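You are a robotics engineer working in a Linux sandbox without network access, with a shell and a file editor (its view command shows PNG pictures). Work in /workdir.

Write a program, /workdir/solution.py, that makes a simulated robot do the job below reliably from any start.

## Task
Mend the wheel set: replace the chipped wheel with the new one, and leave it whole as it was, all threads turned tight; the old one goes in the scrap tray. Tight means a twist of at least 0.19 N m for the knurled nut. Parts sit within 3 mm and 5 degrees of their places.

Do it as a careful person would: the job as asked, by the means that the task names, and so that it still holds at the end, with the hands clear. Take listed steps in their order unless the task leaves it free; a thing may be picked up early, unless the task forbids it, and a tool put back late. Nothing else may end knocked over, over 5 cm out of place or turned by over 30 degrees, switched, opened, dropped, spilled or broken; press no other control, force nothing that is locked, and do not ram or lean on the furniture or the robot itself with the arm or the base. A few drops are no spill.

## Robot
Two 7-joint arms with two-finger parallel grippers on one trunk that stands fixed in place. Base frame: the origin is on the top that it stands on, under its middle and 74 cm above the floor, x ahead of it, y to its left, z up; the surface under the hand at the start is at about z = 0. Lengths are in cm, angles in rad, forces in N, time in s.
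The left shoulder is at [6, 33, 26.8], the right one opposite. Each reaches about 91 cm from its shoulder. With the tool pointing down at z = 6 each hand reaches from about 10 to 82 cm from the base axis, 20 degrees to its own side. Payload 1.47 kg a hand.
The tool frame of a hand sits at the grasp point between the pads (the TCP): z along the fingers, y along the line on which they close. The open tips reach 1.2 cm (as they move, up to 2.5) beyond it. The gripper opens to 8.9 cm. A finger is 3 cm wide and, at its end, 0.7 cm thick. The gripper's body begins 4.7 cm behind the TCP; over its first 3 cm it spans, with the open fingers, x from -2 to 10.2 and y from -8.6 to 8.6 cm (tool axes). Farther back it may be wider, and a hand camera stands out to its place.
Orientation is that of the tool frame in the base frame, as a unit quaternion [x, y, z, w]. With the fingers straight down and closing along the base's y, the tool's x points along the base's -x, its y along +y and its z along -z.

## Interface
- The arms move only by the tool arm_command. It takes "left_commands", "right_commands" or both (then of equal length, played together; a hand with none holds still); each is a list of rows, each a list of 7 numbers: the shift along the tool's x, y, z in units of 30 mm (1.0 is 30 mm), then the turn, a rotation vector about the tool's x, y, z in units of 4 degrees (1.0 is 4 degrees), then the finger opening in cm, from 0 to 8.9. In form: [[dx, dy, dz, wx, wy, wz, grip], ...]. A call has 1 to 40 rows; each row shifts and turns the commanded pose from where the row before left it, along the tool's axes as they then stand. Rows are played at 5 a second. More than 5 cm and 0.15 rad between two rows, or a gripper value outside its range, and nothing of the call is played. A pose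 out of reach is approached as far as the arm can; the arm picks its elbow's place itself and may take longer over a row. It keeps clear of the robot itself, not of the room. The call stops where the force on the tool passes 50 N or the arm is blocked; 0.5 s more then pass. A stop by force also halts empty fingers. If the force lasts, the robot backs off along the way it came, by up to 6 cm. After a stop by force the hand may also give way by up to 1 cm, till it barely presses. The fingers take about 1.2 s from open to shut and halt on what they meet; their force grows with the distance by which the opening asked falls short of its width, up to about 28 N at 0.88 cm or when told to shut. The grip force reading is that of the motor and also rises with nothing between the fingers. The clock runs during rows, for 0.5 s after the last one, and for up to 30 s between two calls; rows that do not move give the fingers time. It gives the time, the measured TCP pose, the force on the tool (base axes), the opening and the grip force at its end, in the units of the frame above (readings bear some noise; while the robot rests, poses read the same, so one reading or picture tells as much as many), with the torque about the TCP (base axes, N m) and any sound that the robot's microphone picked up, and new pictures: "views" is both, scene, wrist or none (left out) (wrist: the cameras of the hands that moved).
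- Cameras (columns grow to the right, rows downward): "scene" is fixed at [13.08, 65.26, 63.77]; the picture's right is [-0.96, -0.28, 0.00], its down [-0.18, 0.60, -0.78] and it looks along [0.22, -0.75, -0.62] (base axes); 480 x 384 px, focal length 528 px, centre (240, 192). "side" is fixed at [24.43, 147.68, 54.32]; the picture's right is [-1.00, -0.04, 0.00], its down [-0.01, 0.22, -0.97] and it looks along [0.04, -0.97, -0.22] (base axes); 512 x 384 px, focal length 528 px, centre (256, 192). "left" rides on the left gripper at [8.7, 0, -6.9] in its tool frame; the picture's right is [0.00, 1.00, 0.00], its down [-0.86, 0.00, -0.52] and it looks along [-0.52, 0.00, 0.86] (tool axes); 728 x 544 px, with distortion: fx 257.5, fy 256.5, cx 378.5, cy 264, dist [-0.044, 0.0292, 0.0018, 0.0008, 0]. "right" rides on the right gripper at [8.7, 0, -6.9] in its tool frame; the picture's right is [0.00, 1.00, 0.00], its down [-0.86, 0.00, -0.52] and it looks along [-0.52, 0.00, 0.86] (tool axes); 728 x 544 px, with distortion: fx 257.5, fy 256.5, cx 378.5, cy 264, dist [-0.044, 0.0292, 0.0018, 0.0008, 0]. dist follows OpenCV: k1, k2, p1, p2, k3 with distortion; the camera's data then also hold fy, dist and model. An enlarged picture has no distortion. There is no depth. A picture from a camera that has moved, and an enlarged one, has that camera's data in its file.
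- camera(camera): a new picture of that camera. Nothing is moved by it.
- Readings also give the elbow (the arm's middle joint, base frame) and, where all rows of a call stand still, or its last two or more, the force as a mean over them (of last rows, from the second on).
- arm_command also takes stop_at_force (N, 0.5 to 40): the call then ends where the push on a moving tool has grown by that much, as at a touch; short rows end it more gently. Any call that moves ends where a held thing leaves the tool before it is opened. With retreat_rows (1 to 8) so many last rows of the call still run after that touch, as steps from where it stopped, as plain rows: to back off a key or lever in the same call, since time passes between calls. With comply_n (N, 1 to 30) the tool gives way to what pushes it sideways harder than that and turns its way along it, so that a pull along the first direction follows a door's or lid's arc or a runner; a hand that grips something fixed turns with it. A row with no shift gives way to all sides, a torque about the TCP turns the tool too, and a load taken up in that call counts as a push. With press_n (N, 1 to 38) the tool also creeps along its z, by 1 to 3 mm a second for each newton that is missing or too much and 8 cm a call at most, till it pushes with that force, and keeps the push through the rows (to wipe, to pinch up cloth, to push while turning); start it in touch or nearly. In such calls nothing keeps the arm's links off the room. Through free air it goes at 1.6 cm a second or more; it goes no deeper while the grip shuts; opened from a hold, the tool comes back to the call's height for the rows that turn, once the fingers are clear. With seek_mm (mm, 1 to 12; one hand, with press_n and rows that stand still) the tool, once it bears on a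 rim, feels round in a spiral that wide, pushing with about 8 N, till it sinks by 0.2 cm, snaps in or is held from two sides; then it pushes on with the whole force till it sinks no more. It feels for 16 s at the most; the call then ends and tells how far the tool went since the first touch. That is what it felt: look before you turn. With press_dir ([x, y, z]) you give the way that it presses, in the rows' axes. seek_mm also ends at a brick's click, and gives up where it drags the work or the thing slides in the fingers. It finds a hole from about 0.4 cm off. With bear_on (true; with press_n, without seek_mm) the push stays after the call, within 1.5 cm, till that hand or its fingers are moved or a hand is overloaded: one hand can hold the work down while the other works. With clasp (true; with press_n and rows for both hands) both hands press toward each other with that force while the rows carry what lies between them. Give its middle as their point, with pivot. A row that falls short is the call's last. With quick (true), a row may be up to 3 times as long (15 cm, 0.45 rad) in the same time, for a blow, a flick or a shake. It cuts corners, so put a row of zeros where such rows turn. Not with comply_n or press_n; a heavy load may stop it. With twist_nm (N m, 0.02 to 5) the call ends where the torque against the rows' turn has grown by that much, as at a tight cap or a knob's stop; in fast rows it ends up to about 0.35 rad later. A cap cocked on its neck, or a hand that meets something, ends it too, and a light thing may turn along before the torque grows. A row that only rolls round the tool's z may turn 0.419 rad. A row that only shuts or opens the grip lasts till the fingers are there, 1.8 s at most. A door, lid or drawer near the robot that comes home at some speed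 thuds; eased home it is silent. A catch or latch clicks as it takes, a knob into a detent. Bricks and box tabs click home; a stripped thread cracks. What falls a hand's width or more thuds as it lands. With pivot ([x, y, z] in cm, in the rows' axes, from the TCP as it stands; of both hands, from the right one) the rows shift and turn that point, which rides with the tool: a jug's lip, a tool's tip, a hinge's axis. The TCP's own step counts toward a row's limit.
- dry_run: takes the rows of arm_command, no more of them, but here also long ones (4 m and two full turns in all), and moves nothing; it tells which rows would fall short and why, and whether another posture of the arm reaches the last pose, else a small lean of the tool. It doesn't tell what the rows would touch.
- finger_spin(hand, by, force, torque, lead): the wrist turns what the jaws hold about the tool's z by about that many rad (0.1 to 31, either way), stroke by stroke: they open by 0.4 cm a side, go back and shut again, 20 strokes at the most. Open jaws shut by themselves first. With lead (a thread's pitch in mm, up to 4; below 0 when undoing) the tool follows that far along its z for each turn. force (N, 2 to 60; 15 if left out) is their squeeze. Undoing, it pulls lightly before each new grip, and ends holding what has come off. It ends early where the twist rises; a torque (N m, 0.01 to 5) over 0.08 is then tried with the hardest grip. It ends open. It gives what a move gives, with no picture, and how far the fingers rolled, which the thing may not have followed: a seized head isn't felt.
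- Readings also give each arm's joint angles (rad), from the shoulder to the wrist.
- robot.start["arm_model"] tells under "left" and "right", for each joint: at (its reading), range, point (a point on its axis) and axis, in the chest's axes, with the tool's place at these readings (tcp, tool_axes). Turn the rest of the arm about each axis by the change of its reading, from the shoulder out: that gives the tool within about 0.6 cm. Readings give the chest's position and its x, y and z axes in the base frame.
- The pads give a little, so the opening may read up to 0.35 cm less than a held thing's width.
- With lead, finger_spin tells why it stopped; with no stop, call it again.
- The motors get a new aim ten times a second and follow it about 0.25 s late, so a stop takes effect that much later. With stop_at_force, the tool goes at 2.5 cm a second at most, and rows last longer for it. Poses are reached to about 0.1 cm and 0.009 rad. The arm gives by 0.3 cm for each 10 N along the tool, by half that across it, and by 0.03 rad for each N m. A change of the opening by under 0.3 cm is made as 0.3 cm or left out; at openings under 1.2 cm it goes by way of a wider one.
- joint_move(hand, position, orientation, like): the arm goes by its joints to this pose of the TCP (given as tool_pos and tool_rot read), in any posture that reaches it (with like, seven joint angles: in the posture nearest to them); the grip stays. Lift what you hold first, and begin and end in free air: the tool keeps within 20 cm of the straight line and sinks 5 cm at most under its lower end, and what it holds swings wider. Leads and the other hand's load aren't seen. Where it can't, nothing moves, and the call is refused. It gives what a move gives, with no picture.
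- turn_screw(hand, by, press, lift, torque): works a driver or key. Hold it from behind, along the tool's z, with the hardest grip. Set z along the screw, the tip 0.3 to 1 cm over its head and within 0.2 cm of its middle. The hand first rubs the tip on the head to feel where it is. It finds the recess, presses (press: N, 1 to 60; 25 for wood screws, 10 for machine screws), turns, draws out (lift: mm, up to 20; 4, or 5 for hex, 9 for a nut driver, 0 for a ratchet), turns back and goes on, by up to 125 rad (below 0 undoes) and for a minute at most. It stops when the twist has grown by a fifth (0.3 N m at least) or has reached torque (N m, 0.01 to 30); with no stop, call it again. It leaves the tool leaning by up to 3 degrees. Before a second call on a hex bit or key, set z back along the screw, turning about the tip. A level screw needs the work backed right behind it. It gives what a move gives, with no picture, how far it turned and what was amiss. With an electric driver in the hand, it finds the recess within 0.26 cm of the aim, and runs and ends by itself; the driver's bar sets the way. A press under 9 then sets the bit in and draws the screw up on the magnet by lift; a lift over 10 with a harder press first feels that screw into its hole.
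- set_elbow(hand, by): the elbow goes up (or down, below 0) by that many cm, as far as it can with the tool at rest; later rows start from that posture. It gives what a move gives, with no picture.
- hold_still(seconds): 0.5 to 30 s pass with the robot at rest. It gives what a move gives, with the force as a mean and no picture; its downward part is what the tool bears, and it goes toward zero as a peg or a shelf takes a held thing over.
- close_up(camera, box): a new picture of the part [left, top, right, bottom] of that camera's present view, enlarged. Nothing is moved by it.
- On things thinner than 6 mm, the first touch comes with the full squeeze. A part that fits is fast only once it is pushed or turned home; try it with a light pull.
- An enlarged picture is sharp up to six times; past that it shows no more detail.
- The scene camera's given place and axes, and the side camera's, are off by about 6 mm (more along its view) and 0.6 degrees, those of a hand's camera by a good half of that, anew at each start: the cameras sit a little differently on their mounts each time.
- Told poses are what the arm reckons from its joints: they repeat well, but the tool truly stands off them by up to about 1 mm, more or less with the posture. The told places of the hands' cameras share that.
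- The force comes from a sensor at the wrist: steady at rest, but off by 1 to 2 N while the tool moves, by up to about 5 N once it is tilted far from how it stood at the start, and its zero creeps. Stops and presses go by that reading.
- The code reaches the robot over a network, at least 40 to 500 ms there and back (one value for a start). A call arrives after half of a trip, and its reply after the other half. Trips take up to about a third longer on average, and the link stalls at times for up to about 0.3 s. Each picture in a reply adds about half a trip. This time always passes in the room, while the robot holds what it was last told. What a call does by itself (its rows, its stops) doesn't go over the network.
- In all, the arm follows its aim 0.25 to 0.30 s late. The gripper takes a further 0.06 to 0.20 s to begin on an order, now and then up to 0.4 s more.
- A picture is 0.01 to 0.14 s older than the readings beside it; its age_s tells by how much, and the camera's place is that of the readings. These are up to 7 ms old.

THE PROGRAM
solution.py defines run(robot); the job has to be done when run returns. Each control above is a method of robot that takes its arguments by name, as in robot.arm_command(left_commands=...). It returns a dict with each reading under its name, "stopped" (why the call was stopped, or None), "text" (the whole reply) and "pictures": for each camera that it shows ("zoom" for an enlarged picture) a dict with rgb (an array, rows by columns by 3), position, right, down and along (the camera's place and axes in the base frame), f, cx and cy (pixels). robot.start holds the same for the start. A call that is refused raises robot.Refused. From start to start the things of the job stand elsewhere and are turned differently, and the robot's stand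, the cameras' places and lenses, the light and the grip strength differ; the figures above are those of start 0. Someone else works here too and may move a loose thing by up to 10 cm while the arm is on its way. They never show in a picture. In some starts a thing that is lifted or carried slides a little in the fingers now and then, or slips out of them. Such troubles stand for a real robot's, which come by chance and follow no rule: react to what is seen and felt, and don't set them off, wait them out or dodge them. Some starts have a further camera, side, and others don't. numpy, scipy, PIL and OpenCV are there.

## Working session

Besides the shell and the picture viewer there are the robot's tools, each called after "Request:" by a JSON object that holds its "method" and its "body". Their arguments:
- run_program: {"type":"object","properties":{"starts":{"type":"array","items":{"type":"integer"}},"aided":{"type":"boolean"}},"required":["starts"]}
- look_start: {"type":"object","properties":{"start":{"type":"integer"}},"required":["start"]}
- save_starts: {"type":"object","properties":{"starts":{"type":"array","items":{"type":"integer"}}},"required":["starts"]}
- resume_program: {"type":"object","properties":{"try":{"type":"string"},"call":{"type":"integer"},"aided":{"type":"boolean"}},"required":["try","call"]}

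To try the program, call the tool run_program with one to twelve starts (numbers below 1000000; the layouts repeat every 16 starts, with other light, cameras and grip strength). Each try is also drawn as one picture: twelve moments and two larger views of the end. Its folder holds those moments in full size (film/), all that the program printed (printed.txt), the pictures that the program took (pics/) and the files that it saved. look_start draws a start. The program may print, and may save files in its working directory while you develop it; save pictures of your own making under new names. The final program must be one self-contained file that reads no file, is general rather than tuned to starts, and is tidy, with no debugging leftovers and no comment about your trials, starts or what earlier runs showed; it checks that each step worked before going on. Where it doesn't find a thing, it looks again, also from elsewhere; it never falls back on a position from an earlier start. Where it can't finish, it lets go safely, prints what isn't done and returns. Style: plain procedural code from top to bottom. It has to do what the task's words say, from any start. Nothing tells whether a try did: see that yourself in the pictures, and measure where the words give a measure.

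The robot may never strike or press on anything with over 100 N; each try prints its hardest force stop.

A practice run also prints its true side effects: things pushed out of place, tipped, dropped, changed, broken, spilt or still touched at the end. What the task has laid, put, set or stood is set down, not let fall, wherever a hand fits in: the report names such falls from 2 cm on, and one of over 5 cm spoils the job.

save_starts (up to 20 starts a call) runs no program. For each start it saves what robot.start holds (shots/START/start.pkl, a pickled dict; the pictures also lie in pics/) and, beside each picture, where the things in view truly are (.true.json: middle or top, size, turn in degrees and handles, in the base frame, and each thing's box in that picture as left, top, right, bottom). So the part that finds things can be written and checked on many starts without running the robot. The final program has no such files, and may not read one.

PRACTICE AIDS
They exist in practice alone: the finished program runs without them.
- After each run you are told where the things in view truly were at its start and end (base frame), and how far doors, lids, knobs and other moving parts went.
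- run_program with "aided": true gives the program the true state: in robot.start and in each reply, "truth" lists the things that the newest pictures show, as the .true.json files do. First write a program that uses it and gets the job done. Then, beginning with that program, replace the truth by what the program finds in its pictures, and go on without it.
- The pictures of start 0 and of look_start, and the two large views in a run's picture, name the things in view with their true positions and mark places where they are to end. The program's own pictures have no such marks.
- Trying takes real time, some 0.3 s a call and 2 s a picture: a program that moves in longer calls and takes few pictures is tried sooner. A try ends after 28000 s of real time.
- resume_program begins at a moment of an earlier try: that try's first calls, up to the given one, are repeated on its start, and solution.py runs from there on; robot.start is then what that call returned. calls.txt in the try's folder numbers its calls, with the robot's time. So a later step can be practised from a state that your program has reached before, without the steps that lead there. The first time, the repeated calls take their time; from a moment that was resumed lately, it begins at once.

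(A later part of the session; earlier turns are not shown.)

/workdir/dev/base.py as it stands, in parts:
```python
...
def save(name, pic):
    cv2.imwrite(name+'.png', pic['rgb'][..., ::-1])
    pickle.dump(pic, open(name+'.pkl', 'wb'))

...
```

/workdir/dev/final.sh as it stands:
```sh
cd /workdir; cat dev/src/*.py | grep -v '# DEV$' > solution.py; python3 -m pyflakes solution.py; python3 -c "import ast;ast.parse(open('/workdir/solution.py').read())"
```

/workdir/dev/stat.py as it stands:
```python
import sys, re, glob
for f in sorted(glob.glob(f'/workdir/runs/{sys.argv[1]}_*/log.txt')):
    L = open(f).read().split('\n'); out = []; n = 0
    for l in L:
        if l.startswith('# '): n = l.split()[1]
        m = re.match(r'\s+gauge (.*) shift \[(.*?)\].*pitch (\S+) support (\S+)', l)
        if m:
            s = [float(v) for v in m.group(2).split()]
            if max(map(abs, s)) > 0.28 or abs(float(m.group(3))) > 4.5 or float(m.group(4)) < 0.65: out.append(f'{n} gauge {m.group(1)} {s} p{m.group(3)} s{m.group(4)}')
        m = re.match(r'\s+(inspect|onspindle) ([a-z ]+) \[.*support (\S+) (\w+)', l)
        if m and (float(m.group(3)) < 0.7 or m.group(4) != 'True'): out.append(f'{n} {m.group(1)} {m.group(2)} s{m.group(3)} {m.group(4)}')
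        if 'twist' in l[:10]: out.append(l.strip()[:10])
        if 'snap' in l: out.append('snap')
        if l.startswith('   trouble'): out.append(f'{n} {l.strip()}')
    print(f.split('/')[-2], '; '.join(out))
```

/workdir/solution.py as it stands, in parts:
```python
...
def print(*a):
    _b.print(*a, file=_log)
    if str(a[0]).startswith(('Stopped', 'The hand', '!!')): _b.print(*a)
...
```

Request:
{"method": "run_program", "body": {"starts": [177,180,152,193,206,200]}}

```text
start 177: the program ran to its end; ended at 697 s after 382 calls; force stops 0; side effects: none; picture: runs/033_start177/film.png
truly, at the start (base frame, cm): new wheel middle [32.7, -25.3, 0.8], turned 74.0 degrees; short spacer middle [21.0, -20.0, 5.0], turned -90.0 degrees; white wheel middle [21.0, -20.0, 6.4], turned -90.0 degrees; long spacer middle [21.0, -20.0, 8.2], turned -90.0 degrees; green wheel middle [21.0, -20.0, 10.0], turned -90.0 degrees; clamping flange middle [21.0, -20.0, 11.6], turned -90.0 degrees; knurled nut middle [21.0, -20.0, 13.3], turned -90.0 degrees; thread cap middle [21.0, -20.0, 15.2], turned -90.0 degrees; chipped wheel middle [21.0, -20.0, 3.6], turned -90.0 degrees; scrap tray top [22.0, 0.0, 0.4], turned -90.0 degrees; leaflet middle [56.4, -25.5, 13.3], turned -108.0 degrees; scrap tray middle [22.0, 0.0, 1.4], turned -90.0 degrees
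truly, at the end (base frame, cm): new wheel middle [21.0, -20.0, 3.6], turned 65.0 degrees; short spacer middle [21.0, -20.0, 5.0], turned -90.0 degrees; white wheel middle [21.0, -20.0, 6.4], turned -85.0 degrees; long spacer middle [21.0, -20.0, 8.2], turned -90.0 degrees; green wheel middle [21.0, -20.0, 10.0], turned -110.0 degrees; clamping flange middle [21.0, -20.0, 11.6], turned -90.0 degrees; knurled nut middle [21.0, -20.0, 13.3], turned 97.0 degrees; thread cap middle [21.0, -20.0, 15.2], turned -90.0 degrees; chipped wheel middle [22.0, 0.3, 1.2], turned -139.0 degrees; scrap tray top [22.0, 0.0, 0.4], turned -90.0 degrees; scrap tray middle [22.0, 0.0, 1.4], turned -90.0 degrees; leaflet middle [56.4, -25.5, 13.3], turned -108.0 degrees
!! 341 screw_down_nut<put_on nut stopped in row 15 : the torque grew by the amount asked; the commanded pose is now the measured one

start 180: the program ran to its end; ended at 723 s after 402 calls; force stops 0; side effects: none; picture: runs/033_start180/film.png
truly, at the start (base frame, cm): new wheel middle [23.7, -23.1, 0.8], turned 59.0 degrees; white wheel middle [21.0, -10.0, 6.4], turned -90.0 degrees; long spacer middle [21.0, -10.0, 8.2], turned -90.0 degrees; green wheel middle [21.0, -10.0, 10.0], turned -90.0 degrees; clamping flange middle [21.0, -10.0, 11.6], turned -90.0 degrees; knurled nut middle [21.0, -10.0, 13.3], turned -90.0 degrees; thread cap middle [21.0, -10.0, 15.2], turned -90.0 degrees; chipped wheel middle [21.0, -10.0, 3.6], turned -90.0 degrees; scrap tray top [22.0, 10.0, 0.4], turned -90.0 degrees; dressing stick carton middle [53.0, -57.0, 3.0], turned -83.0 degrees; leaflet middle [54.5, -22.4, 13.3], turned -100.0 degrees; scrap tray middle [22.0, 10.0, 1.4], turned -90.0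 degrees
truly, at the end (base frame, cm): new wheel middle [21.0, -10.0, 3.6], turned 135.0 degrees; short spacer middle [21.0, -10.0, 5.0], turned -90.0 degrees; white wheel middle [21.0, -10.0, 6.4], turned -111.0 degrees; long spacer middle [21.0, -10.0, 8.2], turned -91.0 degrees; green wheel middle [21.0, -10.0, 10.0], turned -89.0 degrees; clamping flange middle [21.0, -10.0, 11.6], turned -90.0 degrees; knurled nut middle [21.0, -10.0, 13.3], turned 69.0 degrees; thread cap middle [21.0, -10.0, 15.2], turned -91.0 degrees; chipped wheel middle [22.0, 9.7, 1.2], turned -135.0 degrees; scrap tray top [22.0, 10.0, 0.4], turned -90.0 degrees; scrap tray middle [22.0, 10.0, 1.4], turned -90.0 degrees; leaflet middle [54.5, -22.4, 13.3], turned -100.0 degrees
!! 331 feel_for_hole<work_down<slide_on nut stopped in row 2 : it sank and bears again, or is held from two sides; the commanded pose is now the
!! 362 screw_down_nut<put_on nut stopped in row 15 : the torque grew by the amount asked; the commanded pose is now the measured one
!! 386 feel_for_hole<work_down<slide_on cap stopped in row 2 : it sank and bears again, or is held from two sides; the commanded pose is now the

start 152: the program ran to its end; ended at 681 s after 371 calls; force stops 0; side effects: none; picture: runs/033_start152/film.png
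truly, at the start (base frame, cm): new wheel middle [24.8, -9.9, 0.8], turned 106.0 degrees; short spacer middle [16.0, -15.0, 5.0], turned -90.0 degrees; white wheel middle [16.0, -15.0, 6.4], turned -90.0 degrees; long spacer middle [16.0, -15.0, 8.2], turned -90.0 degrees; green wheel middle [16.0, -15.0, 10.0], turned -90.0 degrees; clamping flange middle [16.0, -15.0, 11.6], turned -90.0 degrees; knurled nut middle [16.0, -15.0, 13.3], turned -90.0 degrees; thread cap middle [16.0, -15.0, 15.2], turned -90.0 degrees; chipped wheel middle [16.0, -15.0, 3.6], turned -90.0 degrees; scrap tray top [17.0, 5.0, 0.4], turned -90.0 degrees; leaflet middle [45.2, -9.3, 13.3], turned -101.0 degrees; dressing stick carton middle [48.0, -62.0, 3.0], turned -83.0 degrees; scrap tray middle [17.0, 5.0, 1.4], turned -90.0 degrees
truly, at the end (base frame, cm): new wheel middle [16.0, -15.0, 3.6], turned 114.0 degrees; short spacer middle [16.0, -15.0, 5.0], turned -100.0 degrees; white wheel middle [16.0, -15.0, 6.4], turned -89.0 degrees; long spacer middle [16.0, -15.0, 8.2], turned -89.0 degrees; green wheel middle [16.0, -15.0, 10.0], turned -89.0 degrees; clamping flange middle [16.0, -15.0, 11.6], turned -90.0 degrees; knurled nut middle [16.0, -15.0, 13.3], turned 129.0 degrees; thread cap middle [16.0, -15.0, 15.2], turned -90.0 degrees; chipped wheel middle [17.0, 4.8, 1.2], turned -120.0 degrees; scrap tray top [17.0, 5.0, 0.4], turned -90.0 degrees; scrap tray middle [17.0, 5.0, 1.4], turned -90.0 degrees; leaflet middle [45.2, -9.3, 13.3], turned -101.0 degrees
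!! 304 feel_for_hole<work_down<slide_on nut stopped in row 2 : it sank and bears again, or is held from two sides; the commanded pose is now the
!! 335 screw_down_nut<put_on nut stopped in row 15 : the torque grew by the amount asked; the commanded pose is now the measured one
!! 355 feel_for_hole<work_down<slide_on cap stopped in row 2 : it sank and bears again, or is held from two sides; the commanded pose is now the

start 193: the program ran to its end; ended at 693 s after 384 calls; force stops 0; side effects: none; picture: runs/033_start193/film.png
truly, at the start (base frame, cm): new wheel middle [32.7, -25.3, 0.8], turned 74.0 degrees; white wheel middle [21.0, -20.0, 6.4], turned -90.0 degrees; long spacer middle [21.0, -20.0, 8.2], turned -90.0 degrees; green wheel middle [21.0, -20.0, 10.0], turned -90.0 degrees; clamping flange middle [21.0, -20.0, 11.6], turned -90.0 degrees; knurled nut middle [21.0, -20.0, 13.3], turned -90.0 degrees; thread cap middle [21.0, -20.0, 15.2], turned -90.0 degrees; chipped wheel middle [21.0, -20.0, 3.6], turned -90.0 degrees; scrap tray top [22.0, 0.0, 0.4], turned -90.0 degrees; leaflet middle [56.4, -25.5, 13.3], turned -108.0 degrees; scrap tray middle [22.0, 0.0, 1.4], turned -90.0 degrees; dressing stick carton middle [53.0, -67.0, 3.0], turned -83.0 degrees
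truly, at the end (base frame, cm): new wheel middle [21.0, -20.0, 3.6], turned 65.0 degrees; white wheel middle [21.0, -20.0, 6.4], turned -90.0 degrees; long spacer middle [21.0, -20.0, 8.2], turned -90.0 degrees; green wheel middle [21.0, -20.0, 10.0], turned -110.0 degrees; clamping flange middle [21.0, -20.0, 11.6], turned -77.0 degrees; knurled nut middle [21.0, -20.0, 13.3], turned 127.0 degrees; thread cap middle [21.0, -20.0, 15.2], turned -89.0 degrees; chipped wheel middle [22.3, 0.3, 1.2], turned -139.0 degrees; scrap tray top [22.0, 0.0, 0.4], turned -90.0 degrees; scrap tray middle [22.0, 0.0, 1.4], turned -90.0 degrees; leaflet middle [56.4, -25.5, 13.3], turned -108.0 degrees
!! 343 screw_down_nut<put_on nut stopped in row 15 : the torque grew by the amount asked; the commanded pose is now the measured one

start 206: the program ran to its end; ended at 673 s after 363 calls; force stops 0; side effects: none; picture: runs/033_start206/film.png
truly, at the start (base frame, cm): new wheel middle [26.9, -35.3, 0.8], turned 84.0 degrees; white wheel middle [21.0, -15.0, 6.4], turned -90.0 degrees; long spacer middle [21.0, -15.0, 8.2], turned -90.0 degrees; green wheel middle [21.0, -15.0, 10.0], turned -90.0 degrees; clamping flange middle [21.0, -15.0, 11.6], turned -90.0 degrees; knurled nut middle [21.0, -15.0, 13.3], turned -90.0 degrees; thread cap middle [21.0, -15.0, 15.2], turned -90.0 degrees; chipped wheel middle [21.0, -15.0, 3.6], turned -90.0 degrees; scrap tray top [22.0, 5.0, 0.4], turned -90.0 degrees; leaflet middle [53.9, -19.1, 13.3], turned -107.0 degrees; scrap tray middle [22.0, 5.0, 1.4], turned -90.0 degrees
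truly, at the end (base frame, cm): new wheel middle [21.0, -15.0, 3.6], turned 101.0 degrees; short spacer middle [21.0, -15.0, 5.0], turned -90.0 degrees; white wheel middle [21.0, -15.0, 6.4], turned -113.0 degrees; long spacer middle [21.0, -15.0, 8.2], turned -91.0 degrees; green wheel middle [21.0, -15.0, 10.0], turned -91.0 degrees; clamping flange middle [21.0, -15.0, 11.6], turned -92.0 degrees; knurled nut middle [21.0, -15.0, 13.3], turned 129.0 degrees; thread cap middle [21.0, -15.0, 15.2], turned -87.0 degrees; chipped wheel middle [22.3, 5.2, 1.2], turned -137.0 degrees; scrap tray top [22.0, 5.0, 0.4], turned -90.0 degrees; scrap tray middle [22.0, 5.0, 1.4], turned -90.0 degrees; leaflet middle [53.9, -19.1, 13.3], turned -107.0 degrees
!! 322 screw_down_nut<put_on nut stopped in row 15 : the torque grew by the amount asked; the commanded pose is now the measured one
!! 346 feel_for_hole<work_down<slide_on cap stopped in row 2 : it sank and bears again, or is held from two sides; the commanded pose is now the

start 200: the program ran to its end; ended at 634 s after 369 calls; force stops 0; side effects: none; picture: runs/033_start200/film.png
truly, at the start (base frame, cm): new wheel middle [24.8, -9.9, 0.8], turned 106.0 degrees; short spacer middle [16.0, -15.0, 5.0], turned -90.0 degrees; white wheel middle [16.0, -15.0, 6.4], turned -90.0 degrees; long spacer middle [16.0, -15.0, 8.2], turned -90.0 degrees; green wheel middle [16.0, -15.0, 10.0], turned -90.0 degrees; clamping flange middle [16.0, -15.0, 11.6], turned -90.0 degrees; knurled nut middle [16.0, -15.0, 13.3], turned -90.0 degrees; thread cap middle [16.0, -15.0, 15.2], turned -90.0 degrees; chipped wheel middle [16.0, -15.0, 3.6], turned -90.0 degrees; scrap tray top [17.0,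 5.0, 0.4], turned -90.0 degrees; leaflet middle [45.2, -9.3, 13.3], turned -101.0 degrees; dressing stick carton middle [48.0, -62.0, 3.0], turned -83.0 degrees
truly, at the end (base frame, cm): new wheel middle [16.0, -15.0, 3.6], turned 113.0 degrees; short spacer middle [16.0, -15.0, 5.0], turned -90.0 degrees; white wheel middle [16.0, -15.0, 6.4], turned -129.0 degrees; long spacer middle [16.0, -15.0, 8.2], turned -89.0 degrees; green wheel middle [16.0, -15.0, 10.0], turned -90.0 degrees; clamping flange middle [16.0, -15.0, 11.6], turned -85.0 degrees; knurled nut middle [16.0, -15.0, 13.3], turned 132.0 degrees; thread cap middle [16.0, -15.0, 15.2], turned -90.0 degrees; chipped wheel middle [17.0, 4.7, 1.2], turned -120.0 degrees; scrap tray top [17.0, 5.0, 0.4], turned -90.0 degrees; scrap tray middle [17.0, 5.0, 1.4], turned -90.0 degrees; leaflet middle [45.2, -9.3, 13.3], turned -101.0 degrees
!! 331 screw_down_nut<put_on nut stopped in row 15 : the torque grew by the amount asked; the commanded pose is now the measured one
!! 354 feel_for_hole<work_down<slide_on cap stopped in row 2 : it sank and bears again, or is held from two sides; the commanded pose is now the
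```

```bash
cd /workdir; cp solution.py dev/good_v033.py; python3 dev/stat.py 033 | sed 's/twisted ov; //g'; grep -h '^   route' runs/033_start*/log.txt | awk '{print NF}' | sort | uniq -c; for r in runs/033_start*; do echo $r; grep -B3 '^   route' $r/log.txt | grep -A1 'dry NO' | cut -c1-330 | head -8; done
```

```text
033_start152 284 gauge flange [-0.01, -0.0, -0.02] p5.1 s0.99; twist 0.32; snap
033_start177 172 onspindle chipped wheel s0.69 True; twist 0.32; snap
033_start180 186 inspect new wheel s0.14 True; 222 onspindle new wheel s0.54 True; twist 0.32; snap
033_start193 137 onspindle white wheel s0.65 True; 166 onspindle chipped wheel s0.69 True; 267 inspect flange s0.06 True; twist 0.32; snap
033_start200 twist 0.32; snap
033_start206 137 onspindle white wheel s0.63 True; 165 onspindle chipped wheel s0.69 True; twist 0.33; snap
     37 26
      2 36
runs/033_start152
# 205 dry NO in_reach<travel<spindle_heading left hand would fall short: row 2, 3, 4, 5 (row 2: the arm would meet the robot's body; short by 3.3 cm and 0.0 rad; another postu
   route [[28.9, 17.6, 7.4, -80.0, 45.0], [25.2, 8.0, 7.4, -90.0, 45.0], [25.2, 8.0, 18.4, -90.0, 45.0], [16.4, -14.3, 19.5, -113.2, 45.0], [16.4, -14.3, 19.5, -113.2, 45.0]]
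runs/033_start177
runs/033_start180
runs/033_start193
runs/033_start200
runs/033_start206
```

```bash
cd /workdir; sh dev/final.sh 2>&1 | grep -v pyflakes; wc -l solution.py; grep -n 'print(\|DEV\|open(\|pickle\|truth' solution.py; awk 'length>120' solution.py | wc -l; python3 - <<'EOF'
import ast, re
src = open('/workdir/solution.py').read()
tree = ast.parse(src)
loads = {}
for n in ast.walk(tree):
    if isinstance(n, ast.Name) and isinstance(n.ctx, ast.Load): loads[n.id] = loads.get(n.id, 0) + 1
for n in tree.body:
    if isinstance(n, (ast.FunctionDef, ast.ClassDef)) and n.name not in loads and n.name != 'run': print('unused def', n.name)
    if isinstance(n, ast.Assign):
        for t in ast.walk(n.targets[0]):
            if isinstance(t, ast.Name) and t.id not in loads: print('unused const', t.id)
    if isinstance(n, (ast.Import, ast.ImportFrom)):
        for a in n.names:
            if (a.asname or a.name) not in loads: print('unused import', a.name)
    if isinstance(n, ast.FunctionDef):
        st = {x.id for x in ast.walk(n) if isinstance(x, ast.Name) and isinstance(x.ctx, ast.Store)} | {a.arg for a in n.args.args}
        ld = {x.id for x in ast.walk(n) if isinstance(x, ast.Name) and isinstance(x.ctx, ast.Load)}
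        for v in st - ld - {'_'}: print('unused local', n.name, v)
import builtins
defined = {n.name for n in ast.walk(tree) if isinstance(n, (ast.FunctionDef, ast.ClassDef))} | {x.id for x in ast.walk(tree) if isinstance(x, ast.Name) and isinstance(x.ctx, ast.Store)} | {a.arg for a in ast.walk(tree) if isinstance(a, ast.arg)} | {(a.asname or a.name) for n in tree.body if isinstance(n, (ast.Import, ast.ImportFrom)) for a in n.names} | set(dir(builtins)) | {h.name for h in ast.walk(tree) if isinstance(h, ast.ExceptHandler)}
print('undefined', set(loads) - defined)
EOF
cp solution.py dev/final_v034.py; ls runs | sed 's/.*start//' | sort -n | uniq | tr '\n' ' '
```

```text
1666 solution.py
1661:        print(f"Stopped: {trouble}.")
1662:        print("Not done:", ", ".join(f"{step.__name__.replace('_', ' ')} the {name}" for step, name in steps))
1666:        print(f"The hand could not be taken clear: {trouble}.")
0
undefined set()
0 1 2 3 4 5 7 8 9 10 11 13 14 17 21 23 26 33 37 39 42 49 53 55 59 60 62 67 71 72 75 77 78 83 100 102 104 106 107 108 111 113 114 115 119 122 126 128 129 130 131 133 135 136 137 138 140 141 146 147 148 150 151 152 154 155 156 158 159 170 177 179 180 181 182 183 184 185 187 189 190 191 193 200 206 
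```

Request:
{"method": "run_program", "body": {"starts": [304,305,306,307,308,309,310,311,312,313,314,315]}}

```text
start 304: the program ran to its end; ended at 870 s after 452 calls; force stops 0; side effects: none; picture: runs/034_start304/film.png
truly, at the start (base frame, cm): new wheel middle [11.8, -22.5, 0.8], turned 158.0 degrees; white wheel middle [21.0, -10.0, 6.4], turned -90.0 degrees; long spacer middle [21.0, -10.0, 8.2], turned -90.0 degrees; green wheel middle [21.0, -10.0, 10.0], turned -90.0 degrees; clamping flange middle [21.0, -10.0, 11.6], turned -90.0 degrees; knurled nut middle [21.0, -10.0, 13.3], turned -90.0 degrees; thread cap middle [21.0, -10.0, 15.2], turned -90.0 degrees; chipped wheel middle [21.0, -10.0, 3.6], turned -90.0 degrees; scrap tray top [22.0, 10.0, 0.4], turned -90.0 degrees; leaflet middle [55.9, -8.0, 13.3], turned -106.0 degrees; dressing stick carton middle [53.0, -57.0, 3.0], turned -83.0 degrees; scrap tray middle [22.0, 10.0, 1.4], turned -90.0 degrees
truly, at the end (base frame, cm): new wheel middle [21.0, -10.0, 3.6], turned -150.0 degrees; white wheel middle [21.0, -10.0, 6.4], turned -90.0 degrees; long spacer middle [21.0, -10.0, 8.2], turned -91.0 degrees; green wheel middle [21.0, -10.0, 10.0], turned -91.0 degrees; clamping flange middle [21.0, -10.0, 11.6], turned -96.0 degrees; knurled nut middle [21.0, -10.0, 13.3], turned 115.0 degrees; thread cap middle [21.0, -10.0, 15.2], turned -89.0 degrees; chipped wheel middle [22.0, 10.5, 1.2], turned -134.0 degrees; scrap tray top [22.0, 10.0, 0.4], turned -90.0 degrees; scrap tray middle [22.0, 10.0, 1.4], turned -90.0 degrees; leaflet middle [55.9, -8.0, 13.3], turned -106.0 degrees

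start 305: the program ran to its end; ended at 748 s after 440 calls; force stops 0; side effects: none; picture: runs/034_start305/film.png
truly, at the start (base frame, cm): new wheel middle [32.7, -25.3, 0.8], turned 74.0 degrees; white wheel middle [21.0, -20.0, 6.4], turned -90.0 degrees; long spacer middle [21.0, -20.0, 8.2], turned -90.0 degrees; green wheel middle [21.0, -20.0, 10.0], turned -90.0 degrees; clamping flange middle [21.0, -20.0, 11.6], turned -90.0 degrees; knurled nut middle [21.0, -20.0, 13.3], turned -90.0 degrees; thread cap middle [21.0, -20.0, 15.2], turned -90.0 degrees; chipped wheel middle [21.0, -20.0, 3.6], turned -90.0 degrees; scrap tray top [22.0, 0.0, 0.4], turned -90.0 degrees; scrap tray middle [22.0, 0.0, 1.4], turned -90.0 degrees; leaflet middle [56.4, -25.5, 13.3], turned -108.0 degrees
truly, at the end (base frame, cm):

start 306: the program ran to its end; ended at 718 s after 386 calls; force stops 0; side effects: none; picture: runs/034_start306/film.png
truly, at the start (base frame, cm): new wheel middle [15.1, -18.8, 0.8], turned 159.0 degrees; short spacer middle [21.0, -10.0, 5.0], turned -90.0 degrees; white wheel middle [21.0, -10.0, 6.4], turned -90.0 degrees; long spacer middle [21.0, -10.0, 8.2], turned -90.0 degrees; green wheel middle [21.0, -10.0, 10.0], turned -90.0 degrees; clamping flange middle [21.0, -10.0, 11.6], turned -90.0 degrees; knurled nut middle [21.0, -10.0, 13.3], turned -90.0 degrees; thread cap middle [21.0, -10.0, 15.2], turned -90.0 degrees; chipped wheel middle [21.0, -10.0, 3.6], turned -90.0 degrees; scrap tray top [22.0, 10.0, 0.4], turned -90.0 degrees; leaflet middle [51.3, -13.8, 13.3], turned -82.0 degrees; dressing stick carton middle [53.0, -57.0, 3.0], turned -83.0 degrees
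truly, at the end (base frame, cm): new wheel middle [21.0, -10.0, 3.6], turned -101.0 degrees; short spacer middle [21.0, -10.0, 5.0], turned -90.0 degrees; white wheel middle [21.0, -10.0, 6.4], turned -90.0 degrees; long spacer middle [21.0, -10.0, 8.2], turned -91.0 degrees; green wheel middle [21.0, -10.0, 10.0], turned -91.0 degrees; clamping flange middle [21.0, -10.0, 11.6], turned -91.0 degrees; knurled nut middle [21.0, -10.0, 13.3], turned 68.0 degrees; thread cap middle [21.0, -10.0, 15.2], turned -90.0 degrees; chipped wheel middle [21.7, 9.7, 1.2], turned -135.0 degrees; scrap tray top [22.0, 10.0, 0.4], turned -90.0 degrees; scrap tray middle [22.0, 10.0, 1.4], turned -90.0 degrees; leaflet middle [51.3, -13.8, 13.3], turned -82.0 degrees

start 307: the program ran to its end; ended at 767 s after 370 calls; force stops 0; side effects: none; picture: runs/034_start307/film.png
truly, at the start (base frame, cm): new wheel middle [12.9, -23.2, 0.8], turned -68.0 degrees; white wheel middle [21.0, -10.0, 6.4], turned -90.0 degrees; long spacer middle [21.0, -10.0, 8.2], turned -90.0 degrees; green wheel middle [21.0, -10.0, 10.0], turned -90.0 degrees; clamping flange middle [21.0, -10.0, 11.6], turned -90.0 degrees; knurled nut middle [21.0, -10.0, 13.3], turned -90.0 degrees; thread cap middle [21.0, -10.0, 15.2], turned -90.0 degrees; chipped wheel middle [21.0, -10.0, 3.6], turned -90.0 degrees; scrap tray top [22.0, 10.0, 0.4], turned -90.0 degrees; leaflet middle [48.2, -7.5, 13.3], turned -79.0 degrees; dressing stick carton middle [53.0, -57.0, 3.0], turned -83.0 degrees
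truly, at the end (base frame, cm): new wheel middle [21.0, -10.0, 3.6], turned -16.0 degrees; short spacer middle [21.0, -10.0, 5.0], turned -90.0 degrees; white wheel middle [21.0, -10.0, 6.4], turned -111.0 degrees; long spacer middle [21.0, -10.0, 8.2], turned -91.0 degrees; green wheel middle [21.0, -10.0, 10.0], turned -90.0 degrees; clamping flange middle [21.0, -10.0, 11.6], turned -93.0 degrees; knurled nut middle [21.0, -10.0, 13.3], turned 69.0 degrees; thread cap middle [21.0, -10.0, 15.2], turned -87.0 degrees; chipped wheel middle [22.3, 10.0, 1.2], turned -134.0 degrees; scrap tray top [22.0, 10.0, 0.4], turned -90.0 degrees; leaflet middle [48.2, -7.5, 13.3], turned -79.0 degrees; scrap tray middle [22.0, 10.0, 1.4], turned -90.0 degrees

start 308: the program ran to its end; ended at 708 s after 403 calls; force stops 0; side effects: none; picture: runs/034_start308/film.png
truly, at the start (base frame, cm): new wheel middle [23.7, -23.1, 0.8], turned 59.0 degrees; short spacer middle [21.0, -10.0, 5.0], turned -90.0 degrees; white wheel middle [21.0, -10.0, 6.4], turned -90.0 degrees; long spacer middle [21.0, -10.0, 8.2], turned -90.0 degrees; green wheel middle [21.0, -10.0, 10.0], turned -90.0 degrees; clamping flange middle [21.0, -10.0, 11.6], turned -90.0 degrees; knurled nut middle [21.0, -10.0, 13.3], turned -90.0 degrees; thread cap middle [21.0, -10.0, 15.2], turned -90.0 degrees; chipped wheel middle [21.0, -10.0, 3.6], turned -90.0 degrees; scrap tray top [22.0, 10.0, 0.4], turned -90.0 degrees; leaflet middle [54.5, -22.4, 13.3], turned -100.0 degrees; scrap tray middle [22.0, 10.0, 1.4], turned -90.0 degrees
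truly, at the end (base frame, cm): new wheel middle [21.0, -10.0, 3.6], turned -19.0 degrees; short spacer middle [21.0, -10.0, 5.0], turned -91.0 degrees; white wheel middle [21.0, -10.0, 6.4], turned -110.0 degrees; long spacer middle [21.0, -10.0, 8.2], turned -91.0 degrees; green wheel middle [21.0, -10.0, 10.0], turned -90.0 degrees; clamping flange middle [21.0, -10.0, 11.6], turned -160.0 degrees; knurled nut middle [21.0, -10.0, 13.3], turned 69.0 degrees; thread cap middle [21.0, -10.0, 15.2], turned -89.0 degrees; chipped wheel middle [22.3, 9.9, 1.2], turned -134.0 degrees; scrap tray top [22.0, 10.0, 0.4], turned -90.0 degrees; scrap tray middle [22.0, 10.0, 1.4], turned -90.0 degrees; leaflet middle [54.5, -22.4, 13.3], turned -100.0 degrees

start 309: the program ran to its end; ended at 794 s after 375 calls; force stops 0; side effects: none; picture: runs/034_start309/film.png
truly, at the start (base frame, cm): new wheel middle [25.7, -13.1, 0.8], turned -143.0 degrees; white wheel middle [16.0, -15.0, 6.4], turned -90.0 degrees; long spacer middle [16.0, -15.0, 8.2], turned -90.0 degrees; green wheel middle [16.0, -15.0, 10.0], turned -90.0 degrees; clamping flange middle [16.0, -15.0, 11.6], turned -90.0 degrees; knurled nut middle [16.0, -15.0, 13.3], turned -90.0 degrees; thread cap middle [16.0, -15.0, 15.2], turned -90.0 degrees; chipped wheel middle [16.0, -15.0, 3.6], turned -90.0 degrees; scrap tray top [17.0, 5.0, 0.4], turned -90.0 degrees; leaflet middle [46.4, -13.9, 13.3], turned -82.0 degrees; scrap tray middle [17.0, 5.0, 1.4], turned -90.0 degrees; dressing stick carton middle [48.0, -62.0, 3.0], turned -83.0 degrees
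truly, at the end (base frame, cm): new wheel middle [16.0, -15.0, 3.6], turned -134.0 degrees; white wheel middle [16.0, -15.0, 6.4], turned -90.0 degrees; long spacer middle [16.0, -15.0, 8.2], turned -90.0 degrees; green wheel middle [16.0, -15.0, 10.0], turned -89.0 degrees; clamping flange middle [16.0, -15.0, 11.6], turned -90.0 degrees; knurled nut middle [16.0, -15.0, 13.3], turned 128.0 degrees; thread cap middle [16.0, -15.0, 15.2], turned -90.0 degrees; chipped wheel middle [17.0, 4.8, 1.2], turned -120.0 degrees; scrap tray top [17.0, 5.0, 0.4], turned -90.0 degrees; scrap tray middle [17.0, 5.0, 1.4], turned -90.0 degrees; leaflet middle [46.4, -13.9, 13.3], turned -82.0 degrees

start 310: the program ran to its end; ended at 656 s after 374 calls; force stops 0; side effects: none; picture: runs/034_start310/film.png
truly, at the start (base frame, cm): new wheel middle [27.3, -22.7, 0.8], turned -70.0 degrees; white wheel middle [21.0, -10.0, 6.4], turned -90.0 degrees; long spacer middle [21.0, -10.0, 8.2], turned -90.0 degrees; green wheel middle [21.0, -10.0, 10.0], turned -90.0 degrees; clamping flange middle [21.0, -10.0, 11.6], turned -90.0 degrees; knurled nut middle [21.0, -10.0, 13.3], turned -90.0 degrees; thread cap middle [21.0, -10.0, 15.2], turned -90.0 degrees; chipped wheel middle [21.0, -10.0, 3.6], turned -90.0 degrees; scrap tray top [22.0, 10.0, 0.4], turned -90.0 degrees; leaflet middle [61.0, -1.0, 13.3], turned -92.0 degrees; scrap tray middle [22.0, 10.0, 1.4], turned -90.0 degrees
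truly, at the end (base frame, cm): new wheel middle [21.0, -10.0, 3.6], turned -51.0 degrees; white wheel middle [21.0, -10.0, 6.4], turned -91.0 degrees; long spacer middle [21.0, -10.0, 8.2], turned -134.0 degrees; green wheel middle [21.0, -10.0, 10.0], turned -90.0 degrees; clamping flange middle [21.0, -10.0, 11.6], turned -90.0 degrees; knurled nut middle [21.0, -10.0, 13.3], turned 68.0 degrees; thread cap middle [21.0, -10.0, 15.2], turned -89.0 degrees; chipped wheel middle [22.0, 9.7, 1.2], turned -135.0 degrees; scrap tray top [22.0, 10.0, 0.4], turned -90.0 degrees; scrap tray middle [22.0, 10.0, 1.4], turned -90.0 degrees

start 311: the program ran to its end; ended at 776 s after 408 calls; force stops 0; side effects: none; picture: runs/034_start311/film.png
truly, at the start (base frame, cm): new wheel middle [8.9, -14.0, 0.8], turned 57.0 degrees; white wheel middle [21.0, -10.0, 6.4], turned -90.0 degrees; long spacer middle [21.0, -10.0, 8.2], turned -90.0 degrees; green wheel middle [21.0, -10.0, 10.0], turned -90.0 degrees; clamping flange middle [21.0, -10.0, 11.6], turned -90.0 degrees; knurled nut middle [21.0, -10.0, 13.3], turned -90.0 degrees; thread cap middle [21.0, -10.0, 15.2], turned -90.0 degrees; chipped wheel middle [21.0, -10.0, 3.6], turned -90.0 degrees; scrap tray top [22.0, 10.0, 0.4], turned -90.0 degrees; leaflet middle [45.2, 1.5, 13.3], turned -90.0 degrees; scrap tray middle [22.0, 10.0, 1.4], turned -90.0 degrees
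truly, at the end (base frame, cm): new wheel middle [21.0, -10.0, 3.6], turned 173.0 degrees; white wheel middle [21.0, -10.0, 6.4], turned -90.0 degrees; long spacer middle [21.0, -10.0, 8.2], turned -93.0 degrees; green wheel middle [21.0, -10.0, 10.0], turned -90.0 degrees; clamping flange middle [21.0, -10.0, 11.6], turned -97.0 degrees; knurled nut middle [21.0, -10.0, 13.3], turned 67.0 degrees; thread cap middle [21.0, -10.0, 15.2], turned -90.0 degrees; chipped wheel middle [22.0, 10.2, 1.2], turned 5.0 degrees; scrap tray top [22.0, 10.0, 0.4], turned -90.0 degrees; leaflet middle [45.2, 1.5, 13.3], turned -90.0 degrees; scrap tray middle [22.0, 10.0, 1.4], turned -90.0 degrees

start 312: the program ran to its end; ended at 825 s after 401 calls; force stops 0; side effects: none; picture: runs/034_start312/film.png
truly, at the start (base frame, cm): new wheel middle [24.8, -9.9, 0.8], turned 106.0 degrees; short spacer middle [16.0, -15.0, 5.0], turned -90.0 degrees; white wheel middle [16.0, -15.0, 6.4], turned -90.0 degrees; long spacer middle [16.0, -15.0, 8.2], turned -90.0 degrees; green wheel middle [16.0, -15.0, 10.0], turned -90.0 degrees; clamping flange middle [16.0, -15.0, 11.6], turned -90.0 degrees; knurled nut middle [16.0, -15.0, 13.3], turned -90.0 degrees; thread cap middle [16.0, -15.0, 15.2], turned -90.0 degrees; chipped wheel middle [16.0, -15.0, 3.6], turned -90.0 degrees; scrap tray top [17.0, 5.0, 0.4], turned -90.0 degrees; leaflet middle [45.2, -9.3, 13.3], turned -101.0 degrees; dressing stick carton middle [48.0, -62.0, 3.0], turned -83.0 degrees
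truly, at the end (base frame, cm): new wheel middle [16.0, -15.0, 3.6], turned 124.0 degrees; short spacer middle [16.0, -15.0, 5.0], turned -71.0 degrees; white wheel middle [16.0, -15.0, 6.4], turned -69.0 degrees; long spacer middle [16.0, -15.0, 8.2], turned -94.0 degrees; green wheel middle [16.0, -15.0, 10.0], turned -89.0 degrees; clamping flange middle [16.0, -15.0, 11.6], turned -90.0 degrees; knurled nut middle [16.0, -15.0, 13.3], turned 124.0 degrees; thread cap middle [16.0, -15.0, 15.2], turned -91.0 degrees; chipped wheel middle [16.7, 4.9, 1.2], turned -121.0 degrees; scrap tray top [17.0, 5.0, 0.4], turned -90.0 degrees; scrap tray middle [17.0, 5.0, 1.4], turned -90.0 degrees; leaflet middle [45.2, -9.3, 13.3], turned -101.0 degrees

start 313: the program ran to its end; ended at 814 s after 379 calls; force stops 0; side effects: none; picture: runs/034_start313/film.png
truly, at the start (base frame, cm): new wheel middle [30.2, -20.4, 0.8], turned 67.0 degrees; short spacer middle [16.0, -15.0, 5.0], turned -90.0 degrees; white wheel middle [16.0, -15.0, 6.4], turned -90.0 degrees; long spacer middle [16.0, -15.0, 8.2], turned -90.0 degrees; green wheel middle [16.0, -15.0, 10.0], turned -90.0 degrees; clamping flange middle [16.0, -15.0, 11.6], turned -90.0 degrees; knurled nut middle [16.0, -15.0, 13.3], turned -90.0 degrees; thread cap middle [16.0, -15.0, 15.2], turned -90.0 degrees; chipped wheel middle [16.0, -15.0, 3.6], turned -90.0 degrees; scrap tray top [17.0, 5.0, 0.4], turned -90.0 degrees; leaflet middle [51.5, -15.9, 13.3], turned -100.0 degrees; scrap tray middle [17.0, 5.0, 1.4], turned -90.0 degrees
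truly, at the end (base frame, cm): new wheel middle [16.0, -15.0, 3.6], turned -24.0 degrees; short spacer middle [16.0, -15.0, 5.0], turned -89.0 degrees; white wheel middle [16.0, -15.0, 6.4], turned -110.0 degrees; long spacer middle [16.0, -15.0, 8.2], turned -90.0 degrees; green wheel middle [16.0, -15.0, 10.0], turned -90.0 degrees; clamping flange middle [16.0, -15.0, 11.6], turned -89.0 degrees; knurled nut middle [16.0, -15.0, 13.3], turned 132.0 degrees; thread cap middle [16.0, -15.0, 15.2], turned -90.0 degrees; chipped wheel middle [16.9, 5.0, 1.2], turned -120.0 degrees; scrap tray top [17.0, 5.0, 0.4], turned -90.0 degrees; scrap tray middle [17.0, 5.0, 1.4], turned -90.0 degrees; leaflet middle [51.5, -15.9, 13.3], turned -100.0 degrees

start 314: the program ran to its end; ended at 685 s after 371 calls; force stops 0; side effects: none; picture: runs/034_start314/film.png
truly, at the start (base frame, cm): new wheel middle [2.1, -21.3, 0.8], turned -54.0 degrees; short spacer middle [21.0, -10.0, 5.0], turned -90.0 degrees; white wheel middle [21.0, -10.0, 6.4], turned -90.0 degrees; long spacer middle [21.0, -10.0, 8.2], turned -90.0 degrees; green wheel middle [21.0, -10.0, 10.0], turned -90.0 degrees; clamping flange middle [21.0, -10.0, 11.6], turned -90.0 degrees; knurled nut middle [21.0, -10.0, 13.3], turned -90.0 degrees; thread cap middle [21.0, -10.0, 15.2], turned -90.0 degrees; chipped wheel middle [21.0, -10.0, 3.6], turned -90.0 degrees; scrap tray top [22.0, 10.0, 0.4], turned -90.0 degrees; leaflet middle [54.1, -3.1, 13.3], turned -110.0 degrees; dressing stick carton middle [53.0, -57.0, 3.0], turned -83.0 degrees
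truly, at the end (base frame, cm): new wheel middle [21.0, -10.0, 3.6], turned -30.0 degrees; short spacer middle [21.0, -10.0, 5.0], turned -111.0 degrees; white wheel middle [21.0, -10.0, 6.4], turned -90.0 degrees; long spacer middle [21.0, -10.0, 8.2], turned -110.0 degrees; green wheel middle [21.0, -10.0, 10.0], turned -90.0 degrees; clamping flange middle [21.0, -10.0, 11.6], turned -91.0 degrees; knurled nut middle [21.0, -10.0, 13.3], turned 67.0 degrees; thread cap middle [21.0, -10.0, 15.2], turned -90.0 degrees; chipped wheel middle [22.3, 9.8, 1.2], turned -134.0 degrees; scrap tray top [22.0, 10.0, 0.4], turned -90.0 degrees; scrap tray middle [22.0, 10.0, 1.4], turned -90.0 degrees; leaflet middle [54.1, -3.1, 13.3], turned -110.0 degrees

start 315: the program ran to its end; ended at 810 s after 414 calls; force stops 0; side effects: none; picture: runs/034_start315/film.png
truly, at the start (base frame, cm): new wheel middle [22.1, -24.6, 0.8], turned 177.0 degrees; short spacer middle [21.0, -10.0, 5.0], turned -90.0 degrees; white wheel middle [21.0, -10.0, 6.4], turned -90.0 degrees; long spacer middle [21.0, -10.0, 8.2], turned -90.0 degrees; green wheel middle [21.0, -10.0, 10.0], turned -90.0 degrees; clamping flange middle [21.0, -10.0, 11.6], turned -90.0 degrees; knurled nut middle [21.0, -10.0, 13.3], turned -90.0 degrees; thread cap middle [21.0, -10.0, 15.2], turned -90.0 degrees; chipped wheel middle [21.0, -10.0, 3.6], turned -90.0 degrees; scrap tray top [22.0, 10.0, 0.4], turned -90.0 degrees; leaflet middle [44.2, 3.4, 13.3], turned -89.0 degrees; dressing stick carton middle [53.0, -57.0, 3.0], turned -83.0 degrees
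truly, at the end (base frame, cm): new wheel middle [21.0, -10.0, 3.6], turned -175.0 degrees; short spacer middle [21.0, -10.0, 5.0], turned -91.0 degrees; white wheel middle [21.0, -10.0, 6.4], turned -91.0 degrees; long spacer middle [21.0, -10.0, 8.2], turned -91.0 degrees; green wheel middle [21.0, -10.0, 10.0], turned -94.0 degrees; clamping flange middle [21.0, -10.0, 11.6], turned -90.0 degrees; knurled nut middle [21.0, -10.0, 13.3], turned 66.0 degrees; thread cap middle [21.0, -10.0, 15.2], turned -89.0 degrees; chipped wheel middle [22.1, 10.4, 1.2], turned -145.0 degrees; scrap tray top [22.0, 10.0, 0.4], turned -90.0 degrees; leaflet middle [44.2, 3.4, 13.3], turned -89.0 degrees; scrap tray middle [22.0, 10.0, 1.4], turned -90.0 degrees
```

View /workdir/runs/034_start305/film.png

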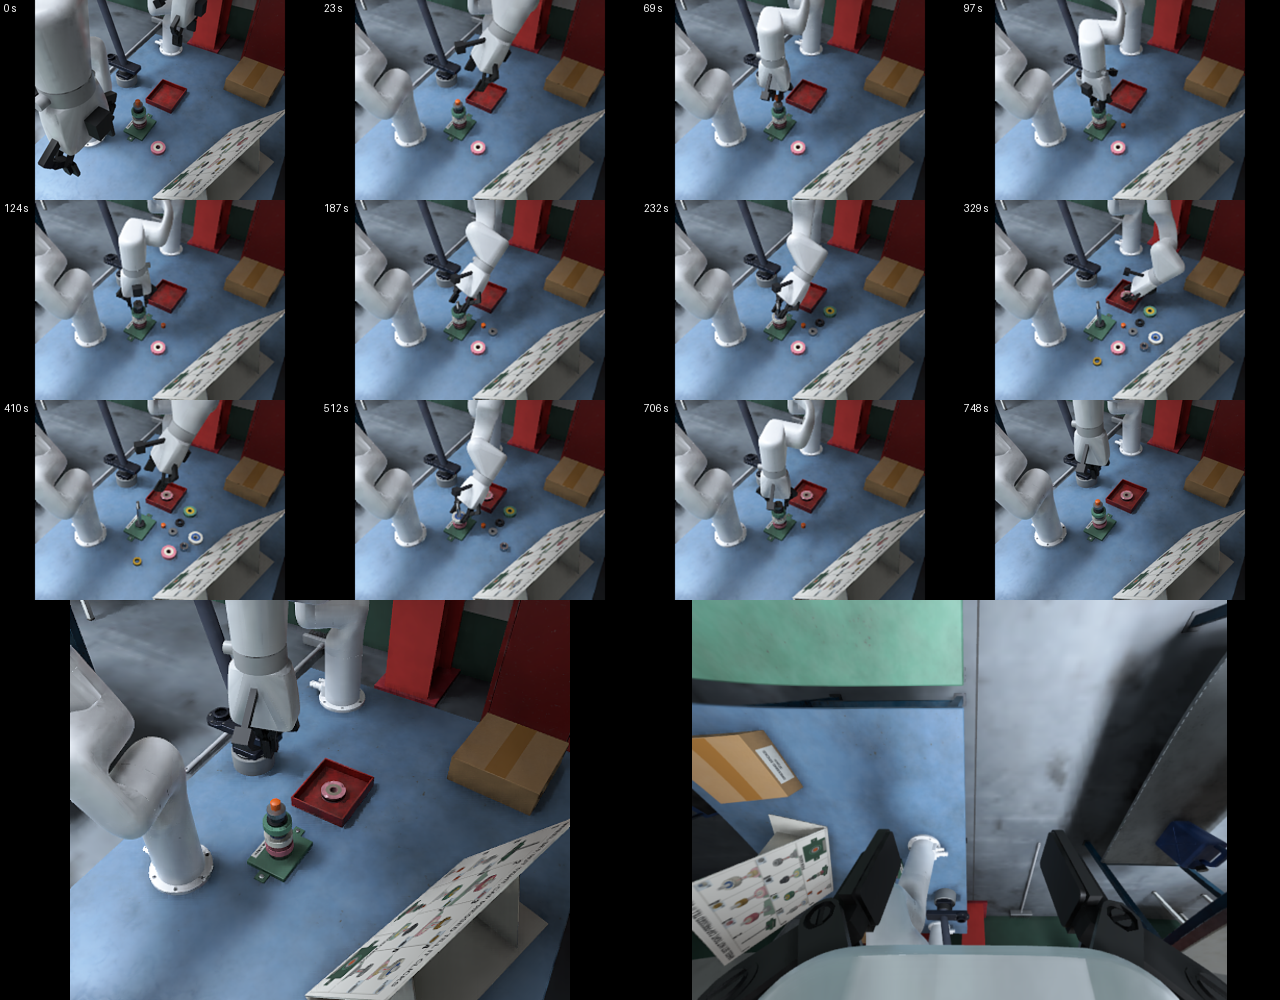

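```bash
cd /workdir; wc -c runs/034_start*/printed.txt; tail -32 runs/034_start305/calls.txt | cut -c1-160; ls runs/034_start305/pics | grep png | tail -12; ls runs/034_start305/film
```

```text
0 runs/034_start304/printed.txt
0 runs/034_start305/printed.txt
0 runs/034_start306/printed.txt
0 runs/034_start307/printed.txt
0 runs/034_start308/printed.txt
0 runs/034_start309/printed.txt
0 runs/034_start310/printed.txt
0 runs/034_start311/printed.txt
0 runs/034_start312/printed.txt
0 runs/034_start313/printed.txt
0 runs/034_start314/printed.txt
0 runs/034_start315/printed.txt
0 total
409 714.7 s arm_command
410 714.9 s close_up
411 715.4 s dry_run
412 716.8 s arm_command
413 717.0 s close_up
414 718.0 s arm_command
415 720.1 s arm_command
416 721.5 s arm_command
417 722.6 s arm_command
418 722.9 s dry_run
419 726.5 s arm_command
420 726.6 s close_up
421 727.7 s arm_command
422 730.8 s arm_command
423 732.1 s arm_command
424 732.3 s dry_run
425 733.4 s arm_command
426 733.5 s close_up
427 735.1 s arm_command
428 736.0 s arm_command
429 737.9 s arm_command
430 738.8 s arm_command
431 739.7 s arm_command
432 740.5 s arm_command
433 741.4 s arm_command
434 742.2 s arm_command
435 743.1 s arm_command
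436 744.0 s arm_command
437 744.8 s arm_command
438 745.7 s arm_command
439 746.8 s arm_command
440 748.2 s arm_command
393_zoom.png
396_zoom.png
404_zoom.png
410_zoom.png
412_zoom.png
440_zoom.png
452_zoom.png
455_zoom.png
458_zoom.png
461_zoom.png
468_zoom.png
474_zoom.png
00_0s.png
01_23s.png
02_69s.png
03_97s.png
04_124s.png
05_187s.png
06_232s.png
07_329s.png
08_410s.png
09_512s.png
10_706s.png
11_748s.png
```

```bash
cd /workdir; python3 - <<'EOF'
from PIL import Image
ims=[Image.open(f'runs/034_start305/film/{n}.png') for n in ('01_23s','11_748s')]
print(ims[0].size)
W,H=ims[0].size
box=(int(W*0.33),int(H*0.36),int(W*0.65),int(H*0.80))
out=Image.new('RGB',(1200,660))
for k,im in enumerate(ims): out.paste(im.crop(box).resize((600,660),Image.LANCZOS),(600*k,0))
out.save('m.png')
EOF
for r in runs/034_start*; do echo "$r hold_still: $(grep hold_still $r/calls.txt | awk '{printf "%s(%ss) ", $1,$2}') camera: $(grep ' camera' $r/calls.txt | awk '{printf "%s ", $1}')"; done
```

```text
(640, 400)
runs/034_start304 hold_still: 99(220.3s) 122(258.0s) 333(639.8s)  camera: 5 9 12 15 185 193 335 
runs/034_start305 hold_still: 182(349.2s) 198(373.3s)  camera: 5 9 12 15 163 171 184 207 210 214 217 220 
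runs/034_start306 hold_still:  camera: 5 9 12 15 166 174 
runs/034_start307 hold_still:  camera: 5 9 12 15 165 173 
runs/034_start308 hold_still:  camera: 5 9 12 15 165 173 279 282 286 289 292 
runs/034_start309 hold_still:  camera: 5 9 12 15 164 172 
runs/034_start310 hold_still:  camera: 5 9 12 15 165 173 225 228 232 235 238 
runs/034_start311 hold_still: 289(557.8s)  camera: 5 9 12 15 171 180 291 294 298 301 304 
runs/034_start312 hold_still: 121(272.7s)  camera: 5 9 12 15 190 198 
runs/034_start313 hold_still:  camera: 5 9 12 15 161 169 174 178 182 185 188 
runs/034_start314 hold_still:  camera: 5 9 12 15 165 173 
runs/034_start315 hold_still:  camera: 5 9 12 15 175 186 194 199 
```

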